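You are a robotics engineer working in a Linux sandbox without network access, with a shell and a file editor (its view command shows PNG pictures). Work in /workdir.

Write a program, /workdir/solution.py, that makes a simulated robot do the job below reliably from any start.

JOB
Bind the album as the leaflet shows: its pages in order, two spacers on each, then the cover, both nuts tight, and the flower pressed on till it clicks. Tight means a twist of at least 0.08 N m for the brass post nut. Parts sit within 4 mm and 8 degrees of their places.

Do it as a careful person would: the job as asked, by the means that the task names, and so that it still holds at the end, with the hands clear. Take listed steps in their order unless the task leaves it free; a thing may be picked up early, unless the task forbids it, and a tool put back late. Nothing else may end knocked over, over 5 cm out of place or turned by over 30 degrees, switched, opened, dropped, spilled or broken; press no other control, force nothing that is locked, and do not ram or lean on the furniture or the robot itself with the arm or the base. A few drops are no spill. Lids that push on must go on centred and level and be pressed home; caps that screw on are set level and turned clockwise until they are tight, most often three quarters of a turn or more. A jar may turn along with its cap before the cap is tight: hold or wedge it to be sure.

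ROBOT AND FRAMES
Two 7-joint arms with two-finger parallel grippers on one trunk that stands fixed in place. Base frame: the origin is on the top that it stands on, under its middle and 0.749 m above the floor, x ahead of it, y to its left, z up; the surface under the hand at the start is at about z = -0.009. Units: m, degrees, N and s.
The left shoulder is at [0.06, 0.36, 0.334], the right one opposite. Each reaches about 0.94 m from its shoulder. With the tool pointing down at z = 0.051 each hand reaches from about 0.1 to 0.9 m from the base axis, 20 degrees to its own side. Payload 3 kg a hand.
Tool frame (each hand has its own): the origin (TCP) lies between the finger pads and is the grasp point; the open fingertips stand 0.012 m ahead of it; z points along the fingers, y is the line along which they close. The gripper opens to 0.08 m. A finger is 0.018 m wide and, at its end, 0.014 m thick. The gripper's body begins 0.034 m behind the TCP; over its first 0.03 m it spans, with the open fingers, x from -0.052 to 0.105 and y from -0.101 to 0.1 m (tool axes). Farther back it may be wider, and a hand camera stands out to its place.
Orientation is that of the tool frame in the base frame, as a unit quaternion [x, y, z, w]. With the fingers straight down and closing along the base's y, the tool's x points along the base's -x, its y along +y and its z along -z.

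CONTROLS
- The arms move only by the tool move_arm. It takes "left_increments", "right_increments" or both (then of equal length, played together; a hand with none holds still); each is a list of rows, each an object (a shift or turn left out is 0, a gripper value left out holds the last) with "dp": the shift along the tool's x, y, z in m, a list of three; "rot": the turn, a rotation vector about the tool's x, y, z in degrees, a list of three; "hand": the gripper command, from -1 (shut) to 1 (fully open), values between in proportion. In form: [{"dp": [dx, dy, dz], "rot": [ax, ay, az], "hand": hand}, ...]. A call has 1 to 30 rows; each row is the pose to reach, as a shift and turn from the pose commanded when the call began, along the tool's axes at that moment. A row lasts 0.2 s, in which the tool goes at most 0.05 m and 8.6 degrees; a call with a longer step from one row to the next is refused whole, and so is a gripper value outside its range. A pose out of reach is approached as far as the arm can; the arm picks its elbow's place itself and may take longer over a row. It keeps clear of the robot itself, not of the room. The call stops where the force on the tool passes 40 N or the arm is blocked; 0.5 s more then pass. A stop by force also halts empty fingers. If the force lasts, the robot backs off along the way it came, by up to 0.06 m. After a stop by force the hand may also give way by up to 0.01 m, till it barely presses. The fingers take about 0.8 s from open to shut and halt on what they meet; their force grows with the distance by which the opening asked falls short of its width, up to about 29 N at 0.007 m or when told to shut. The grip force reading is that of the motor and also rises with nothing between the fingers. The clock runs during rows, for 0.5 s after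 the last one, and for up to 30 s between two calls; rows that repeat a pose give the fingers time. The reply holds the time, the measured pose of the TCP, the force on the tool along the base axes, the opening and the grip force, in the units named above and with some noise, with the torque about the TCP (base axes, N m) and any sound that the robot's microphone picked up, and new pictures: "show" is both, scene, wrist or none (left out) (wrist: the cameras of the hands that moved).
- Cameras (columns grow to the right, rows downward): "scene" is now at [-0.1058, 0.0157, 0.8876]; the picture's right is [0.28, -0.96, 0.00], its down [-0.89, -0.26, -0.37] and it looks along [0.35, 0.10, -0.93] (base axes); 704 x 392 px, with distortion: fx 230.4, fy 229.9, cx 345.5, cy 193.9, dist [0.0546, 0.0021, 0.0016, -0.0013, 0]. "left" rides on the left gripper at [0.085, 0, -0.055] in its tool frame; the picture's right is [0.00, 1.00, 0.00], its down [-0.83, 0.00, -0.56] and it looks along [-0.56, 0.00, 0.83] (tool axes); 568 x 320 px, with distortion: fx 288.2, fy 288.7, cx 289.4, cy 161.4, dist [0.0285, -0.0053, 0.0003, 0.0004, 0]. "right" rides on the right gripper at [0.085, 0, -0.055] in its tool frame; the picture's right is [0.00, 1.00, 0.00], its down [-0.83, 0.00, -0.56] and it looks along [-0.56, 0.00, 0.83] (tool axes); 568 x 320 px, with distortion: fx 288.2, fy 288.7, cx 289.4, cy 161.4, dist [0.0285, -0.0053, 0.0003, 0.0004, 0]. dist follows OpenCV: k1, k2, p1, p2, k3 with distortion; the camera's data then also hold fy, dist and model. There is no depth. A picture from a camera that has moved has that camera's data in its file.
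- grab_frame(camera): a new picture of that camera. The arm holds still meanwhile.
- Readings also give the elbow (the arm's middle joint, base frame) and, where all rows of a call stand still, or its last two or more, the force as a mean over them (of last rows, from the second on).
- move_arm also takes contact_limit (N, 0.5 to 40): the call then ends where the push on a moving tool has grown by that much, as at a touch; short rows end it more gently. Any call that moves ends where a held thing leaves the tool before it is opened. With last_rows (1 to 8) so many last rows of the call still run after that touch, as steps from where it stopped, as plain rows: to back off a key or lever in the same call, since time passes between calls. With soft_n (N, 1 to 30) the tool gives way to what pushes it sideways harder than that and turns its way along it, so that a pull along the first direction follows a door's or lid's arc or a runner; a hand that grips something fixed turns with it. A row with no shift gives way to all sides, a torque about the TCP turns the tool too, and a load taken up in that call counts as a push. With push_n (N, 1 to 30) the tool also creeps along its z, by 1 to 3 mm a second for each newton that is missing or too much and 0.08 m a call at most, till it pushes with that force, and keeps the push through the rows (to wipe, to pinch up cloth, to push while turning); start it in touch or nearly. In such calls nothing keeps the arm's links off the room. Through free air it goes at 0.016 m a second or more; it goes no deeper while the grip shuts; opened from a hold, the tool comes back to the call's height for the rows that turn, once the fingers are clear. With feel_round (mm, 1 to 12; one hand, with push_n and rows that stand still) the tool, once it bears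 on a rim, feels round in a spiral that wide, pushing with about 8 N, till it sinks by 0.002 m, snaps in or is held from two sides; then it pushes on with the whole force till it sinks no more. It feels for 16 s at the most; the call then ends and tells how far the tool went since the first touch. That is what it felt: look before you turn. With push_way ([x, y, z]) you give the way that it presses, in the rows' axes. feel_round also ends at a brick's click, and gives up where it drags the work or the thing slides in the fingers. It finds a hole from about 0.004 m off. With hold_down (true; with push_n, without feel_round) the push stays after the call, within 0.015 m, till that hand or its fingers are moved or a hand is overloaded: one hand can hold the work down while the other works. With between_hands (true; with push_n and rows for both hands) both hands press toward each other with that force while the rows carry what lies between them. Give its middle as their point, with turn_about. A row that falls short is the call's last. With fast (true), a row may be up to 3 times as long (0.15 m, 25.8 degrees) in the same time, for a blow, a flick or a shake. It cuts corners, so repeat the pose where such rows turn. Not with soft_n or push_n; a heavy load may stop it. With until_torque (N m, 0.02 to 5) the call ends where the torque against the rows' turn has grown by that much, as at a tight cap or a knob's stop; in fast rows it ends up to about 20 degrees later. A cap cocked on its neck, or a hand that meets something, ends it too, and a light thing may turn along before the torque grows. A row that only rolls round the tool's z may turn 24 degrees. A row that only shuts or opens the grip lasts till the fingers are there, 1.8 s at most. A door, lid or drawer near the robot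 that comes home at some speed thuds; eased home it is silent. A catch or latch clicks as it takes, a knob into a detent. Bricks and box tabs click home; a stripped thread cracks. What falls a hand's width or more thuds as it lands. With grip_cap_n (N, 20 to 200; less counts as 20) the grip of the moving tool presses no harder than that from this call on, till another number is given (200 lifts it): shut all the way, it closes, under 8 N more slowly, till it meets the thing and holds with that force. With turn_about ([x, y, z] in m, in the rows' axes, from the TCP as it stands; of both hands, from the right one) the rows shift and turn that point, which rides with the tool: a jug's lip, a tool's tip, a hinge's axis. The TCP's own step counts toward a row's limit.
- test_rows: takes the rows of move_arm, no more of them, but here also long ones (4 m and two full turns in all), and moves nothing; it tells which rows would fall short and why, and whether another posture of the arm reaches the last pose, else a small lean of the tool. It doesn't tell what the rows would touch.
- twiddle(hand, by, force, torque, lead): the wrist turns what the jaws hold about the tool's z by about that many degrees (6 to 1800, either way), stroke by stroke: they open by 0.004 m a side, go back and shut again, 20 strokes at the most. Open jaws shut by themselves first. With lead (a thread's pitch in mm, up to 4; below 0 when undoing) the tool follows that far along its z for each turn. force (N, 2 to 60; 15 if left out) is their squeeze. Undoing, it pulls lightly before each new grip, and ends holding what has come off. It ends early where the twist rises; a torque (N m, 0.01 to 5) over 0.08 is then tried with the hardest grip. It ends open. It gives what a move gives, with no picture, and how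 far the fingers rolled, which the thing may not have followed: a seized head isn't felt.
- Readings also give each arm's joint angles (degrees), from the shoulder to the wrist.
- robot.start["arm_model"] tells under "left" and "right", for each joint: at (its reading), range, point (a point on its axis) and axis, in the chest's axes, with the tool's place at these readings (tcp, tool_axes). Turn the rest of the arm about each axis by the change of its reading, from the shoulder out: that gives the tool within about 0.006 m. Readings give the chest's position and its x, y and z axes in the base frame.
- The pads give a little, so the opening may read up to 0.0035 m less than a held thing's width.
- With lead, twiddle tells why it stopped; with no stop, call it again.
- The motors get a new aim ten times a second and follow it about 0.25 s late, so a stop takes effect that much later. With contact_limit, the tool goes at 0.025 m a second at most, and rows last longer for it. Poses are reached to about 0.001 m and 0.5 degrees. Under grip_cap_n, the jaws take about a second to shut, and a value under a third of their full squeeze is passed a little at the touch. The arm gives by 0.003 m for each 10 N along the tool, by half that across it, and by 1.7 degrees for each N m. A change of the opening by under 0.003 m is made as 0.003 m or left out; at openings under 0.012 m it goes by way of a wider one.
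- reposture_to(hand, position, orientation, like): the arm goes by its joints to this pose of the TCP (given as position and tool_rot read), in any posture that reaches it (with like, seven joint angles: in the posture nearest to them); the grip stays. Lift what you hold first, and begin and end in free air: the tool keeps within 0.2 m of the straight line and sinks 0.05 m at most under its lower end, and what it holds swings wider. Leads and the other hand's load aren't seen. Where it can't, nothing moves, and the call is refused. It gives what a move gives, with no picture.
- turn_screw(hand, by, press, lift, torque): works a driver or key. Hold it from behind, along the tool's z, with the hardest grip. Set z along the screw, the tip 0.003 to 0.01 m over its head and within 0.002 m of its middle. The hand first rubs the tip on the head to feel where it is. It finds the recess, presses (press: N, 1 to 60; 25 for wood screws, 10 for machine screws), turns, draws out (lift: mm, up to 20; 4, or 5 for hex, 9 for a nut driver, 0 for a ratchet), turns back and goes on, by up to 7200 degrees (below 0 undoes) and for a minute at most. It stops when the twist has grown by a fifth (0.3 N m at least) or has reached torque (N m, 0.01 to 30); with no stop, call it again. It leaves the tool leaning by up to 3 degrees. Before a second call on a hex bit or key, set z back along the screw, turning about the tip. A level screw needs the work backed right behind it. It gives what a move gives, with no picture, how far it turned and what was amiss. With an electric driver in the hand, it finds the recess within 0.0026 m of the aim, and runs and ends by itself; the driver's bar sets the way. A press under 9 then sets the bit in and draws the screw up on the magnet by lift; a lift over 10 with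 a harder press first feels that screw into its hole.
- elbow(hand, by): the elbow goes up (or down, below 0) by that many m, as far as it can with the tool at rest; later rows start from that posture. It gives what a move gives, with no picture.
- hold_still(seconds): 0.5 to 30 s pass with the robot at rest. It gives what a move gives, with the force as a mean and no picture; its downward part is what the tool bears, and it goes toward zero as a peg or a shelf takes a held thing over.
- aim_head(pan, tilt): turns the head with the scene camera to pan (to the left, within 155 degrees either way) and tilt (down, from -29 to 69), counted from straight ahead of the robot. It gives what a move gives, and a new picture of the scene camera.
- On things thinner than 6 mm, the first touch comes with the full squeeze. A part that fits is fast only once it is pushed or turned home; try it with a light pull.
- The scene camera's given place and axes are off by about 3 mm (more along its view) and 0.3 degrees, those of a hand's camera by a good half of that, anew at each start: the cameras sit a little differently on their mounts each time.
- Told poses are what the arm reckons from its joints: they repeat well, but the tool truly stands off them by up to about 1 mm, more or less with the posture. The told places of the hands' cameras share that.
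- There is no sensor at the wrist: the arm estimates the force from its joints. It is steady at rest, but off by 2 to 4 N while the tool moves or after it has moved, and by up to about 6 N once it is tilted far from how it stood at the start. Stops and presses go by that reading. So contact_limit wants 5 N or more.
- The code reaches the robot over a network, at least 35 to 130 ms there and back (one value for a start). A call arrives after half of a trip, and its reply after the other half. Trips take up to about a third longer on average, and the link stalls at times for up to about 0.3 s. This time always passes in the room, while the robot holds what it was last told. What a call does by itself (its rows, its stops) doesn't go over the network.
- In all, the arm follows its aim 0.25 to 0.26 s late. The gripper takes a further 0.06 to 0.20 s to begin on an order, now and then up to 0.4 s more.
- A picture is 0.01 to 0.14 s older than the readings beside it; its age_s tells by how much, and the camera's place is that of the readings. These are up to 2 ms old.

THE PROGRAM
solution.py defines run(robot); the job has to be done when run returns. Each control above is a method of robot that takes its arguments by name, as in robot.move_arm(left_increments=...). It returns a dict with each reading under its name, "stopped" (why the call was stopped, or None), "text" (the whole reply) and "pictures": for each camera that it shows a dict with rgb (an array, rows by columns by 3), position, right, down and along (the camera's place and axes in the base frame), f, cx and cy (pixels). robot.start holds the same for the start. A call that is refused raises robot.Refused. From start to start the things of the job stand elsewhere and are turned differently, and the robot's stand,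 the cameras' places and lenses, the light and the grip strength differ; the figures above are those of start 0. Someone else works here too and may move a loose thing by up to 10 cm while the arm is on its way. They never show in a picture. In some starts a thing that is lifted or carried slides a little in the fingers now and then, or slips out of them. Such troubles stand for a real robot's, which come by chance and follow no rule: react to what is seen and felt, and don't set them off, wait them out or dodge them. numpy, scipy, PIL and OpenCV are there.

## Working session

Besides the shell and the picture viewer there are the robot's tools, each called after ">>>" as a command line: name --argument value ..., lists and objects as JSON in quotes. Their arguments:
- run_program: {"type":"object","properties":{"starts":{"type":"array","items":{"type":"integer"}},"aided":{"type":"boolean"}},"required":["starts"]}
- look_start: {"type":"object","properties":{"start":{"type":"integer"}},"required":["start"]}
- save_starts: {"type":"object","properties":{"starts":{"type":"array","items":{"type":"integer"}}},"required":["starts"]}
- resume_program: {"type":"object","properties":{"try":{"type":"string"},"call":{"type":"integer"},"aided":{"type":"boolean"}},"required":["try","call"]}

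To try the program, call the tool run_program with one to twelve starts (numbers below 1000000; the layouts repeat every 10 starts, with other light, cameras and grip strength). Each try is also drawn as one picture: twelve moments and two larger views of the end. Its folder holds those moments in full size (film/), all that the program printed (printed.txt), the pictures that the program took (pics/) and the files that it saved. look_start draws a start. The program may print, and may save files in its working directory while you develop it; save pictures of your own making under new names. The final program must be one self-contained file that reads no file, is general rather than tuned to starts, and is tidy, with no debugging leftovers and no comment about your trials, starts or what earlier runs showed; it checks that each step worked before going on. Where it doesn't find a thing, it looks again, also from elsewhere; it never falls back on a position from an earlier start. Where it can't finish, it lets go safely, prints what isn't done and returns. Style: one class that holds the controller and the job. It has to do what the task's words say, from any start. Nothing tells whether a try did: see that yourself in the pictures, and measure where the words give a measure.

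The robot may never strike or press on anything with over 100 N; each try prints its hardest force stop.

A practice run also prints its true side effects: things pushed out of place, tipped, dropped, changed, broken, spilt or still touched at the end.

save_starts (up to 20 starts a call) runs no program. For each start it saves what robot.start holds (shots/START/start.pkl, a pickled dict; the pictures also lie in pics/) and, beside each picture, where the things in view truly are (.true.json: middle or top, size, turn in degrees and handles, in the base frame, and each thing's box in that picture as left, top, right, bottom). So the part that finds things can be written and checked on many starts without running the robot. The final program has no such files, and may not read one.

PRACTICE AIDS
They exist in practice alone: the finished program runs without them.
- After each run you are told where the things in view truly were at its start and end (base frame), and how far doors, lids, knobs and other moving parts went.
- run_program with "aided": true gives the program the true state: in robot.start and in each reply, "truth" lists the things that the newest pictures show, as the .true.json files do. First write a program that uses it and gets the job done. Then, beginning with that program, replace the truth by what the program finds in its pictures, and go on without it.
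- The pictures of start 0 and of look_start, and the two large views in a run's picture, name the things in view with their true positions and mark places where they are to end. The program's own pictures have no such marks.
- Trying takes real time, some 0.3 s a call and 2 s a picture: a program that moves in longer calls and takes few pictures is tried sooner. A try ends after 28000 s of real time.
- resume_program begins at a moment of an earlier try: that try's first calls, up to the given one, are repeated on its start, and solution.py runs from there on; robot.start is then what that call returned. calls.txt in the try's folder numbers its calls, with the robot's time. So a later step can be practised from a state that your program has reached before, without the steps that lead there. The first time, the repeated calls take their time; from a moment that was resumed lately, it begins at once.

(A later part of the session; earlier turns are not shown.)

>>> run_program --starts '[72,105,106,96,108]' --aided true

```text
start 72: the program ran to its end; ended at 265 s after 137 calls; force stops 0; side effects: none; picture: runs/036_start72/film.png
truly, at the start (base frame, m): pink album page middle [0.419, 0.423, 0.001], turned -133.0 degrees; brown spacer middle [0.427, -0.118, 0.0], turned -143.0 degrees; yellow album page middle [0.252, 0.336, 0.001], turned 9.0 degrees; brown spacer middle [0.279, 0.036, 0.0], turned 86.0 degrees; brown spacer middle [0.246, -0.062, 0.0], turned 82.0 degrees; green album page middle [0.35, -0.273, 0.001], turned 141.0 degrees; brown spacer middle [0.134, 0.038, 0.0], turned -64.0 degrees; brown spacer middle [0.258, -0.157, 0.0], turned 113.0 degrees; blue album page middle [0.256, 0.47, 0.001], turned 90.0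 degrees; brown spacer middle [0.166, 0.077, 0.0], turned -111.0 degrees; brown spacer middle [0.226, -0.028, 0.0], turned -66.0 degrees; orange album page middle [0.11, 0.179, 0.001], turned -126.0 degrees; brown spacer middle [0.463, -0.166, 0.0], turned 27.0 degrees; teal front cover middle [0.372, -0.012, 0.001], turned -83.0 degrees; brass post nut middle [0.338, -0.129, 0.001], turned 97.0 degrees; brass post nut middle [0.222, -0.208, 0.001], turned 45.0 degrees
truly, at the end (base frame, m): pink album page middle [0.419, 0.423, 0.001], turned -133.0 degrees; brown spacer middle [0.154, -0.026, 0.0], turned -148.0 degrees; yellow album page middle [0.252, 0.336, 0.001], turned 9.0 degrees; brown spacer middle [0.279, 0.036, 0.0], turned 86.0 degrees; brown spacer middle [0.249, -0.08, 0.0], turned 78.0 degrees; green album page middle [0.35, -0.273, 0.001], turned 141.0 degrees; brown spacer middle [0.134, 0.038, 0.0], turned -64.0 degrees; brown spacer middle [0.258, -0.157, 0.0], turned 113.0 degrees; blue album page middle [0.256, 0.47, 0.001], turned 90.0 degrees; brown spacer middle [0.166, 0.077, 0.0], turned -111.0 degrees; brown spacer middle [0.226, -0.028, 0.0], turned -66.0 degrees; orange album page middle [0.11, 0.179, 0.001], turned -126.0 degrees; brown spacer middle [0.175, -0.104, 0.0], turned 24.0 degrees; teal front cover middle [0.372, -0.012, 0.001], turned -83.0 degrees; brass post nut middle [0.338, -0.129, 0.001], turned 97.0 degrees; white flower middle [0.125, -0.155, 0.0], turned 147.0 degrees

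start 105: the program ran to its end; ended at 277 s after 139 calls; force stops 1, the hardest at 40 N; side effects: none; picture: runs/036_start105/film.png
truly, at the start (base frame, m): pink album page middle [0.451, 0.35, 0.003], turned 75.0 degrees; brown spacer middle [0.461, -0.023, 0.002], turned 10.0 degrees; yellow album page middle [0.284, 0.134, 0.003], turned -85.0 degrees; green album page middle [0.434, -0.38, 0.003], turned 105.0 degrees; blue album page middle [0.261, 0.414, 0.003], turned 33.0 degrees; orange album page middle [0.419, 0.132, 0.003], turned -92.0 degrees; brown spacer middle [0.435, -0.202, 0.002], turned -30.0 degrees; teal front cover middle [0.203, -0.01, 0.003], turned 1.0 degrees; brass post nut middle [0.373, -0.277, 0.003], turned 84.0 degrees; white flower middle [0.391, -0.23, 0.002], turned -155.0 degrees; album leaflet middle [0.599, -0.077, 0.13], turned -91.0 degrees; teal back board middle [0.347, -0.047, 0.035], turned -91.0 degrees
truly, at the end (base frame, m): pink album page middle [0.451, 0.35, 0.003], turned 75.0 degrees; brown spacer middle [0.127, -0.195, 0.002], turned -159.0 degrees; yellow album page middle [0.284, 0.134, 0.003], turned -85.0 degrees; brown spacer middle [0.1, -0.035, 0.002], turned 95.0 degrees; green album page middle [0.434, -0.38, 0.003], turned 105.0 degrees; blue album page middle [0.261, 0.414, 0.003], turned 33.0 degrees; brown spacer middle [0.178, -0.206, 0.002], turned 160.0 degrees; brown spacer middle [0.211, -0.109, 0.002], turned 148.0 degrees; orange album page middle [0.419, 0.132, 0.003], turned -92.0 degrees; brown spacer middle [0.15, -0.121, 0.002], turned -47.0 degrees; teal front cover middle [0.203, -0.01, 0.003], turned 1.0 degrees; teal back board middle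 [0.347, -0.047, 0.035], turned -91.0 degrees; album leaflet middle [0.599, -0.077, 0.13], turned -91.0 degrees; oak ink caddy middle [0.246, 0.699, 0.009], turned -91.0 degrees; yellow ink refill middle [0.124, 0.699, 0.028], turned -91.0 degrees; blue ink refill middle [0.123, 0.635, 0.028], turned -86.0 degrees

start 106: the program ran to its end; ended at 281 s after 151 calls; force stops 0; side effects: none; picture: runs/036_start106/film.png
truly, at the start (base frame, m): pink album page middle [0.414, 0.601, 0.004], turned -153.0 degrees; brown spacer middle [0.384, 0.331, 0.002], turned -46.0 degrees; green album page middle [0.421, -0.052, 0.004], turned 177.0 degrees; brown spacer middle [0.447, 0.43, 0.002], turned 45.0 degrees; orange album page middle [0.207, 0.606, 0.004], turned 3.0 degrees; teal front cover middle [0.429, 0.228, 0.004], turned -87.0 degrees; brass post nut middle [0.162, 0.004, 0.004], turned 67.0 degrees; brass post nut middle [0.561, 0.127, 0.004], turned 37.0 degrees; white flower middle [0.392, 0.094, 0.003], turned 15.0 degrees; album leaflet middle [0.601, 0.463, 0.131], turned -92.0 degrees; teal back board middle [0.366, 0.434, 0.036], turned -92.0 degrees; brass corner cap middle [0.432, -0.126, 0.004], turned -92.0 degrees; brass corner cap middle [0.377, -0.125, 0.004], turned -92.0 degrees; brass corner cap middle [0.322, -0.123, 0.004], turned -92.0 degrees; brass corner cap middle [0.267, -0.122, 0.004], turned -92.0 degrees
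truly, at the end (base frame, m): brown spacer middle [0.2, 0.157, 0.002], turned -105.0 degrees; yellow album page middle [0.194, 0.456, 0.004], turned -107.0 degrees; brown spacer middle [0.344, 0.124, 0.002], turned -153.0 degrees; green album page middle [0.421, -0.052, 0.004], turned 177.0 degrees; brown spacer middle [0.345, 0.296, 0.002], turned 135.0 degrees; blue album page middle [0.277, 0.776, 0.004], turned -113.0 degrees; brown spacer middle [0.3, 0.032, 0.002], turned -108.0 degrees; brown spacer middle [0.231, 0.323, 0.002], turned -29.0 degrees; brown spacer middle [0.262, 0.199, 0.002], turned 20.0 degrees; teal front cover middle [0.429, 0.228, 0.004], turned -87.0 degrees; brass post nut middle [0.251, -0.019, 0.004], turned 80.0 degrees; white flower middle [0.399, 0.057, 0.003], turned 149.0 degrees; white glazed frame middle [0.348, -0.278, 0.004], turned -91.0 degrees; long white divider middle [0.23, -0.783, 0.012], turned -92.0 degrees; short pink divider middle [0.264, -0.784, 0.012], turned -92.0 degrees; divider holder middle [0.281, -0.784, 0.004], turned -92.0 degrees

start 96: the program ran to its end; ended at 269 s after 144 calls; force stops 0; side effects: none; picture: runs/036_start96/film.png
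truly, at the start (base frame, m): pink album page middle [0.414, 0.601, 0.004], turned -153.0 degrees; brown spacer middle [0.384, 0.331, 0.003], turned -46.0 degrees; brown spacer middle [0.137, 0.28, 0.003], turned -66.0 degrees; brown spacer middle [0.295, 0.293, 0.003], turned -97.0 degrees; brown spacer middle [0.344, 0.124, 0.003], turned -153.0 degrees; green album page middle [0.421, -0.052, 0.004], turned 177.0 degrees; brown spacer middle [0.345, 0.296, 0.003], turned 135.0 degrees; brown spacer middle [0.303, 0.527, 0.003], turned -56.0 degrees; brown spacer middle [0.299, 0.093, 0.003], turned -163.0 degrees; brown spacer middle [0.447, 0.43, 0.003], turned 45.0 degrees; orange album page middle [0.207, 0.606, 0.004], turned 3.0 degrees; brown spacer middle [0.231, 0.323, 0.003], turned -29.0 degrees; brown spacer middle [0.262, 0.199, 0.003], turned 20.0 degrees; teal front cover middle [0.429, 0.228, 0.004], turned -87.0 degrees; brass post nut middle [0.162, 0.004, 0.004], turned 67.0 degrees; brass post nut middle [0.561, 0.127, 0.004], turned 37.0 degrees
truly, at the end (base frame, m): pink album page middle [0.414, 0.601, 0.004], turned -153.0 degrees; brown spacer middle [0.384, 0.331, 0.003], turned -46.0 degrees; brown spacer middle [0.201, 0.158, 0.003], turned -108.0 degrees; yellow album page middle [0.194, 0.456, 0.004], turned -107.0 degrees; brown spacer middle [0.295, 0.293, 0.003], turned -97.0 degrees; brown spacer middle [0.344, 0.124, 0.003], turned -153.0 degrees; green album page middle [0.421, -0.052, 0.004], turned 177.0 degrees; brown spacer middle [0.345, 0.296, 0.003], turned 135.0 degrees; blue album page middle [0.277, 0.776, 0.004], turned -113.0 degrees; brown spacer middle [0.3, 0.034, 0.003], turned -108.0 degrees; brown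 spacer middle [0.526, 0.184, 0.003], turned -16.0 degrees; brown spacer middle [0.231, 0.323, 0.003], turned -29.0 degrees; brown spacer middle [0.262, 0.199, 0.003], turned 20.0 degrees; teal front cover middle [0.429, 0.228, 0.004], turned -87.0 degrees; brass post nut middle [0.25, -0.016, 0.004], turned 76.0 degrees; white flower middle [0.4, 0.059, 0.003], turned 150.0 degrees

start 108: the program ran to its end; ended at 256 s after 122 calls; force stops 0; side effects: none; picture: runs/036_start108/film.png
truly, at the start (base frame, m): pink album page middle [0.482, 0.176, -0.001], turned 55.0 degrees; yellow album page middle [0.072, -0.156, -0.001], turned 3.0 degrees; brown spacer middle [0.482, -0.16, -0.002], turned -119.0 degrees; green album page middle [0.383, -0.48, -0.001], turned 155.0 degrees; blue album page middle [0.259, 0.082, -0.001], turned 1.0 degrees; orange album page middle [0.279, 0.288, -0.001], turned 153.0 degrees; brown spacer middle [0.49, -0.209, -0.002], turned 86.0 degrees; teal front cover middle [0.36, -0.328, -0.001], turned -9.0 degrees; white flower middle [0.393, -0.624, -0.002], turned -59.0 degrees; album leaflet middle [0.615, -0.165, 0.126], turned -88.0 degrees; teal back board middle [0.342, -0.152, 0.031], turned -88.0 degrees
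truly, at the end (base frame, m): pink album page middle [0.482, 0.176, -0.001], turned 55.0 degrees; brown spacer middle [0.375, 0.047, -0.002], turned 126.0 degrees; yellow album page middle [0.072, -0.156, -0.001], turned 3.0 degrees; brown spacer middle [0.454, -0.084, -0.002], turned -22.0 degrees; blue album page middle [0.259, 0.082, -0.001], turned 1.0 degrees; orange album page middle [0.279, 0.288, -0.001], turned 153.0 degrees; teal front cover middle [0.36, -0.328, -0.001], turned -9.0 degrees; brass post nut middle [0.476, -0.601, -0.001], turned 77.0 degrees; white flower middle [0.376, -0.601, -0.002], turned -34.0 degrees; ink caddy leaflet middle [0.417, 0.821, 0.126], turned -88.0 degrees; oak ink caddy middle [0.208, 0.589, 0.005], turned -88.0 degrees; pink ink refill middle [0.084, 0.648, 0.024], turned -93.0 degrees; album leaflet middle [0.615, -0.165, 0.126], turned -88.0 degrees; yellow ink refill middle [0.087, 0.584, 0.024], turned -88.0 degrees; blue ink refill middle [0.089, 0.52, 0.024], turned -83.0 degrees; yellow dauber middle [0.023, 0.645, 0.02], turned -88.0 degrees
```

```bash
cd /workdir && for r in runs/036_*; do echo == $r; grep -E "RESULT|Error|Traceback|^PICK|out of reach" $r/log.txt | sed 's/RESULT //; s/  */ /g; s/\[call.*//' | cut -c1-110; done
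```

```text
== runs/036_start105
PICK right spacer turn 0 lean 0 [459.89 -23.22 -2.45 15. 0. 0. ] cost 0.35 
PICK right spacer turn 0 lean 52 [ 168.74 -405.99 -2.4 315. 0. 0. ] cost 0.85 
got spacer 52 0.0144
PICK right flower turn 0 lean 52 [ 392.32 -230.44 -2.44 294.96 0. 0. ] cost 3.26 
got flower 52 0.0239
PICK right nut turn 0 lean 52 [ 137.12 -504.46 -2.48 330. 0. 0. ] cost 0.71 
got nut 52 0.0206
PICK right spacer turn 0 lean 52 [ 299.58 -174.47 -2.49 300. 0. 0. ] cost 2.04 
got spacer 52 0.0146
== runs/036_start106
PICK left spacer turn 0 lean 15 [444.76 428.36 -1.65 180. 0. 0. ] cost 7.22 
PICK left spacer turn 0 lean 52 [135.33 277.5 -1.4 345. 0. 0. ] cost 0.83 
 #78 move_arm left {'n': 5, 'dp': [0.1, 1.8, 112.9], 'rot': [-0.1, -0.1, 0.0]} t 170.9 [149.2 247.8 46. ] F [-
 #82 move_arm left {'contact_limit': 9, 'n': 9, 'dp': [-10.7, 1.1, 30.8], 'rot': [0.1, 0.1, -0.0]} t 173.6 [14
got spacer 52 0.0146
PICK left flower turn 0 lean 52 [388.53 92.16 -1.54 285.15 0. 0. ] cost 0.85 
got flower 52 0.024
PICK left nut turn 0 lean 52 [159.63 2.55 -1.68 315. 0. 0. ] cost 0.72 
got nut 52 0.0205
PICK left spacer turn 0 lean 52 [295.74 91.78 -1.54 300. 0. 0. ] cost 0.59 
got spacer 52 0.0143
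== runs/036_start108
PICK right nut turn 0 lean 52 [ 158.27 -400.52 -6.2 15. 0. 0. ] cost 3.92 
 #48 move_arm right {'n': 5, 'dp': [-0.3, 0.3, 114.2], 'rot': [0.2, -0.1, -0.1]} t 138.2 [ 189.6 -416.7 45.5] 
 #52 move_arm right {'contact_limit': 9, 'n': 9, 'dp': [-6.2, 1.2, 35.4], 'rot': [0.1, 0.1, -0.2]} t 141.0 [ 1
got nut 52 0.0207
PICK right flower turn 0 lean 52 [ 393.89 -625.4 -6.2 -30.55 0. 0. ] cost 1.20 
got flower 52 0.0235
PICK right nut turn 0 lean 52 [ 273.41 -556.49 -6.24 330. 0. 0. ] cost 0.62 
got nut 52 0.0207
PICK right spacer turn 0 lean 52 [319.48 -31.25 -6.28 45. 0. 0. ] cost 1.67 
got spacer 52 0.0143
== runs/036_start72
PICK right spacer turn 0 lean 0 [430.35 162.72 -4.7 0. 0. 0. ] cost 0.96 
PICK right spacer turn 0 lean 52 [ 70.45 -13.8 -4.9 0. 0. 0. ] cost 3.84 
got spacer 52 0.0146
PICK right flower turn 0 lean 52 [ 223.87 -266.77 -4.9 43.61 0. 0. ] cost 1.68 
got flower 52 0.0238
PICK right nut turn 0 lean 52 [ 221.16 -207.76 -4.9 15. 0. 0. ] cost 1.15 
got nut 52 0.0207
PICK left spacer turn 0 lean 52 [245.07 -62.33 -4.84 330. 0. 0. ] cost 1.16 
got spacer 52 0.0146
== runs/036_start96
PICK left spacer turn 0 lean 10 [445.15 428.8 -1.15 0. 0. 0. ] cost 1.71 
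PICK left spacer turn 0 lean 52 [136.2 280.74 -0.9 345. 0. 0. ] cost 1.00 
 #71 move_arm left {'n': 5, 'dp': [-0.1, -0.2, 113.7], 'rot': [0.0, 0.1, 0.2]} t 160.1 [150.1 248.7 47.5] F [1
 #75 move_arm left {'contact_limit': 9, 'n': 9, 'dp': [-10.4, 0.3, 30.7], 'rot': [0.3, -0.2, 0.1]} t 162.8 [14
got spacer 52 0.0146
PICK left flower turn 0 lean 52 [390.06 93.65 -1.15 284.47 0. 0. ] cost 0.87 
got flower 52 0.024
PICK left nut turn 0 lean 52 [160.17 4.94 -1.4 315. 0. 0. ] cost 0.72 
got nut 52 0.0206
PICK left spacer turn 0 lean 52 [297.24 93.83 -1.15 300. 0. 0. ] cost 0.69 
got spacer 52 0.0145
```

```bash
cd /workdir; ls; cat mk.sh; wc -l src/*.py; ls dev | head -100
```

```text
dev
lg
mk.sh
pics
pp
runs
shots
solution.py
src
src_v1
src_v2
src_v3
src_v4
src_v5
src_v6
src_v7
st
start0
v
#!/bin/bash
# mk.sh final | dev [extra files]
cd /workdir; cat src/[a-f]_*.py > solution.py
if [ "$1" = dev ]; then shift; cat dev/wrap.py "$@" >> solution.py; fi
python -c "import ast;ast.parse(open('solution.py').read())"; wc -l solution.py
   13 src/a_head.py
  165 src/b_kit.py
  383 src/c_vis.py
  145 src/d_arm.py
   45 src/e_hold.py
  840 src/f_job.py
 1591 total
base.py
dbg.py
dbg2.py
dbg3.py
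dbg4.py
e50.py
e51.py
e52.py
ed.py
fing.py
fing2.py
geo.py
geo2.py
kin.py
ls1.py
mock.py
plan_view.py
pr.py
seated.pkl
state.py
stats.py
sv.py
sv2.py
sv3.py
t8.py
ta.py
truth.pkl
tv.py
tv1.py
tv2.py
tv3.py
tv4.py
tv5.py
tv6.py
tv7.py
tv8.py
u.py
w.py
w1.py
w10.py
w11.py
w12.py
w13.py
w14.py
w15.py
w16.py
w17.py
w18.py
w19.py
w2.py
w20.py
w21.py
w22.py
w23.py
w24.py
w25.py
w26.py
w27.py
w28.py
w29.py
w3.py
w30.py
w31.py
w32.py
w33.py
w4.py
w40.py
w41.py
w42.py
w43.py
w44.py
w45.py
w46.py
w47.py
w48.py
w49.py
w5.py
w50.py
w51.py
w52.py
w6.py
w7.py
w8.py
w9.py
wrap.py
x1.py
x2.py
x3.py
x4.py
x5.py
x6.py
```

```bash
cd /workdir; cat src/a_head.py src/b_kit.py
```

```text
"""Binds the post album: five pages with two spacers on each, the cover, two nuts and the flower.

Lengths are in metres and angles in degrees. The pose of a thing is (x, y, z, yaw, pitch, roll) of
the middle of its underside in the base frame.
"""
import heapq
import itertools
from types import SimpleNamespace

import cv2
import numpy as np
from scipy.spatial.transform import Rotation

# ---------------------------------------------------------------------------- the album kit

PAGES = ('pink', 'yellow', 'green', 'blue', 'orange')  # in the leaflet's order
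SHEETS = PAGES + ('cover',)
SMALL_PARTS = ('spacer', 'nut', 'flower')
SIZE = {**{page: (0.126, 0.086, 0.0022) for page in PAGES},
        'cover': (0.13, 0.09, 0.003), 'board': (0.13, 0.09, 0.003),
        'spacer': (0.016, 0.016, 0.008), 'nut': (0.022, 0.022, 0.011), 'flower': (0.0276, 0.0276, 0.009)}
# A dropped part may land on its edge, with its axis along x, or upside down. It then is a kind of its own.
EDGEWISE, UPTURNED = tuple(f'edgewise {part}' for part in SMALL_PARTS), ('upturned nut', 'upturned flower')
SIZE.update({f'{lie} {part}': SIZE[part][::order] for part in SMALL_PARTS
             for lie, order in (('edgewise', -1), ('upturned', 1))})
ROUND = SMALL_PARTS + UPTURNED
LAYER = SIZE['pink'][2] + SIZE['spacer'][2]

# Places on a sheet or the board, from its middle; rectangles are (x0, x1, y0, y1).
HOLES = np.array([(-0.052, 0.026, 0), (-0.052, -0.026, 0)])
STUD = np.array([0.041, -0.021, 0])
PHOTO = (-0.032, 0.027, -0.0091, 0.0357)
CAPTION = (-0.029, 0.023, -0.035, -0.0165)
CHIP = (0.033, 0.055, -0.011, 0.011)
LABEL = (-0.008, 0.044, 0.011, 0.029)
HANDLE_HEIGHT = 0.008  # of a page's wooden chip and of the cover's label
HOLE_RADIUS, PIN_RADIUS, PETAL_RADIUS, HEART_RADIUS = 0.00325, 0.0024, 0.0047, 0.0042
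CHAMFER = 0.001  # at the tips of the posts and the stud
STUD_HEIGHT = 0.004
BOARD_FACE, POST_TOP = 0.009, 0.0695  # above the table
COVER_FACE = BOARD_FACE + len(PAGES) * LAYER + SIZE['cover'][2]
JIG = (0.154, 0.134, 0.016)
JIG_RAILS = [rail for side in (-1, 1) for rail in (((0, side * 0.0565, 0), (JIG[0], 0.021, JIG[2])),
                                                   ((side * 0.0715, 0, 0), (0.011, JIG[1], JIG[2])))]
LEAFLET = (0.42, 0.193, 0.265)
LEAFLET_RUN = 0.153  # how far the top of its face stands behind the foot

WOOD = np.array([1.1667, 1.0367, 0.7967], np.float32)  # the table's red, green and blue
# Redness and yellowness, counted from those of the wood.
COLOURS = {'pink': (0.38, -0.32), 'yellow': (0.12, 0.66), 'green': (-0.72, 0.5), 'blue': (-0.45, -0.87),
           'orange': (0.62, 0.33), 'cover': (-0.8, -0.21), 'board': (-0.83, -0.21)}
GLARE = 5.2  # the log brightness from which brass loses its colour


def part_of(kind):
    return kind.split()[-1]


def binding_steps():
    """The leaflet's steps: a name, the kind of part, and its place counted from the table under the board."""
    height = BOARD_FACE
    for page in PAGES:
        yield f'the {page} page', page, up(height)
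        for hole, post in zip(HOLES, ('far', 'near')):
            yield f'the {post} spacer on the {page} page', 'spacer', hole + up(height + SIZE[page][2])
        height += LAYER
    yield 'the cover', 'cover', up(height)
    for hole, post in zip(HOLES, ('far', 'near')):
        yield f'the {post} nut', 'nut', hole + up(COVER_FACE)
    yield 'the flower', 'flower', STUD + up(COVER_FACE)


# ---------------------------------------------------------------------------- geometry

def rot_z(angle):
    c, s = np.cos(np.radians(angle)), np.sin(np.radians(angle))
    o = np.zeros_like(c)
    return np.stack([c, -s, o, s, c, o, o, o, o + 1], -1).reshape(np.shape(c) + (3, 3))


def rot_y(angle):
    c, s = np.cos(np.radians(angle)), np.sin(np.radians(angle))
    o = np.zeros_like(c)
    return np.stack([c, o, s, o, o + 1, o, -s, o, c], -1).reshape(np.shape(c) + (3, 3))


def wrap(angle, period=360):
    return (angle + period / 2) % period - period / 2


def heading(vector):
    return np.degrees(np.arctan2(vector[1], vector[0]))


def length(vectors):
    return np.linalg.norm(vectors, axis=-1)


def up(height):
    return np.array([0, 0, height], float)


def level(point, yaw=0.0):
    return np.r_[point, yaw, 0.0, 0.0]


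def raised(pose, height):
    return pose + level(up(height))


def turned(pose, angle):
    return pose + level(up(0), angle)


def axes_of(pose):
    return Rotation.from_euler('ZYX', pose[..., 3:], degrees=True).as_matrix()


def on(pose, points):
    """Where points of a thing are when it has this pose."""
    return pose[:3] + np.asarray(points) @ axes_of(pose).T


def shifted(pose, point):
    """The pose of a point of a thing."""
    return np.r_[on(pose, point), pose[3:]]


def block(pose, size, rounding=0.0):
    """A solid that stands on the pose: a box, or with rounding an upright cylinder."""
    half = np.array(size, float) / 2
    return on(pose, up(half[2])), axes_of(pose), half - (rounding, rounding, 0), rounding


def distance_to(blocks, points):
    """From each point to the nearest of the solids; 0 inside of one."""
    nearest = np.full(np.shape(points)[:-1], np.inf)
    for middle, axes, half, rounding in blocks:
        out = np.maximum(np.abs((points - middle) @ axes) - half, 0)
        nearest = np.minimum(nearest, np.hypot(np.maximum(length(out[..., :2]) - rounding, 0), out[..., 2]))
    return nearest


def blocks_of(kind, pose):
    if kind not in SHEETS:
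        return [block(pose, SIZE[kind], SIZE[kind][0] / 2)]
    size = (0.052, 0.018, HANDLE_HEIGHT) if kind == 'cover' else (0.027, 0.027, HANDLE_HEIGHT)
    return [block(pose, SIZE[kind]), block(shifted(pose, handle_of(kind)), size)]


def handle_of(kind):
    """The foot of what the fingers take, in the thing's own frame."""
    if kind not in SHEETS:
        return np.zeros(3)
    x0, x1, y0, y1 = LABEL if kind == 'cover' else CHIP
    return np.array([(x0 + x1) / 2, (y0 + y1) / 2, SIZE[kind][2]])


def underside(kind):
    """Points spread over the underside of a thing."""
    long, wide, _ = SIZE[kind]
    return np.array(list(itertools.product(np.linspace(-long / 2, long / 2, 2 + int(long / 0.02)),
                                           np.linspace(-wide / 2, wide / 2, 2 + int(wide / 0.02)), [0])))


def surroundings(board, leaflet):
    """Solids for the leaflet, for all that is behind it and for the workplaces to either side."""
    wide, deep, high = LEAFLET
    slope = np.degrees(np.arctan2(LEAFLET_RUN, high))
    face = shifted(leaflet, (0, -deep / 2 - 0.002, 0)) + (0, 0, 0, 90, slope, 0)
    solids = [block(shifted(face, (deep / 2, 0, 0)), (deep, wide, np.hypot(high, LEAFLET_RUN))),
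              block(shifted(leaflet, (0, deep / 2 + 0.12, 0)), (3, 0.2, 1.2))]
    for side in (-1, 1):
        solids += [block(shifted(board, (side * 1.13, 0, 0)), (1, 2, 0.07)),
                   block(shifted(board, (side * 1.2, 0.48, 0)), (1, 1, 0.28))]
    return solids
```

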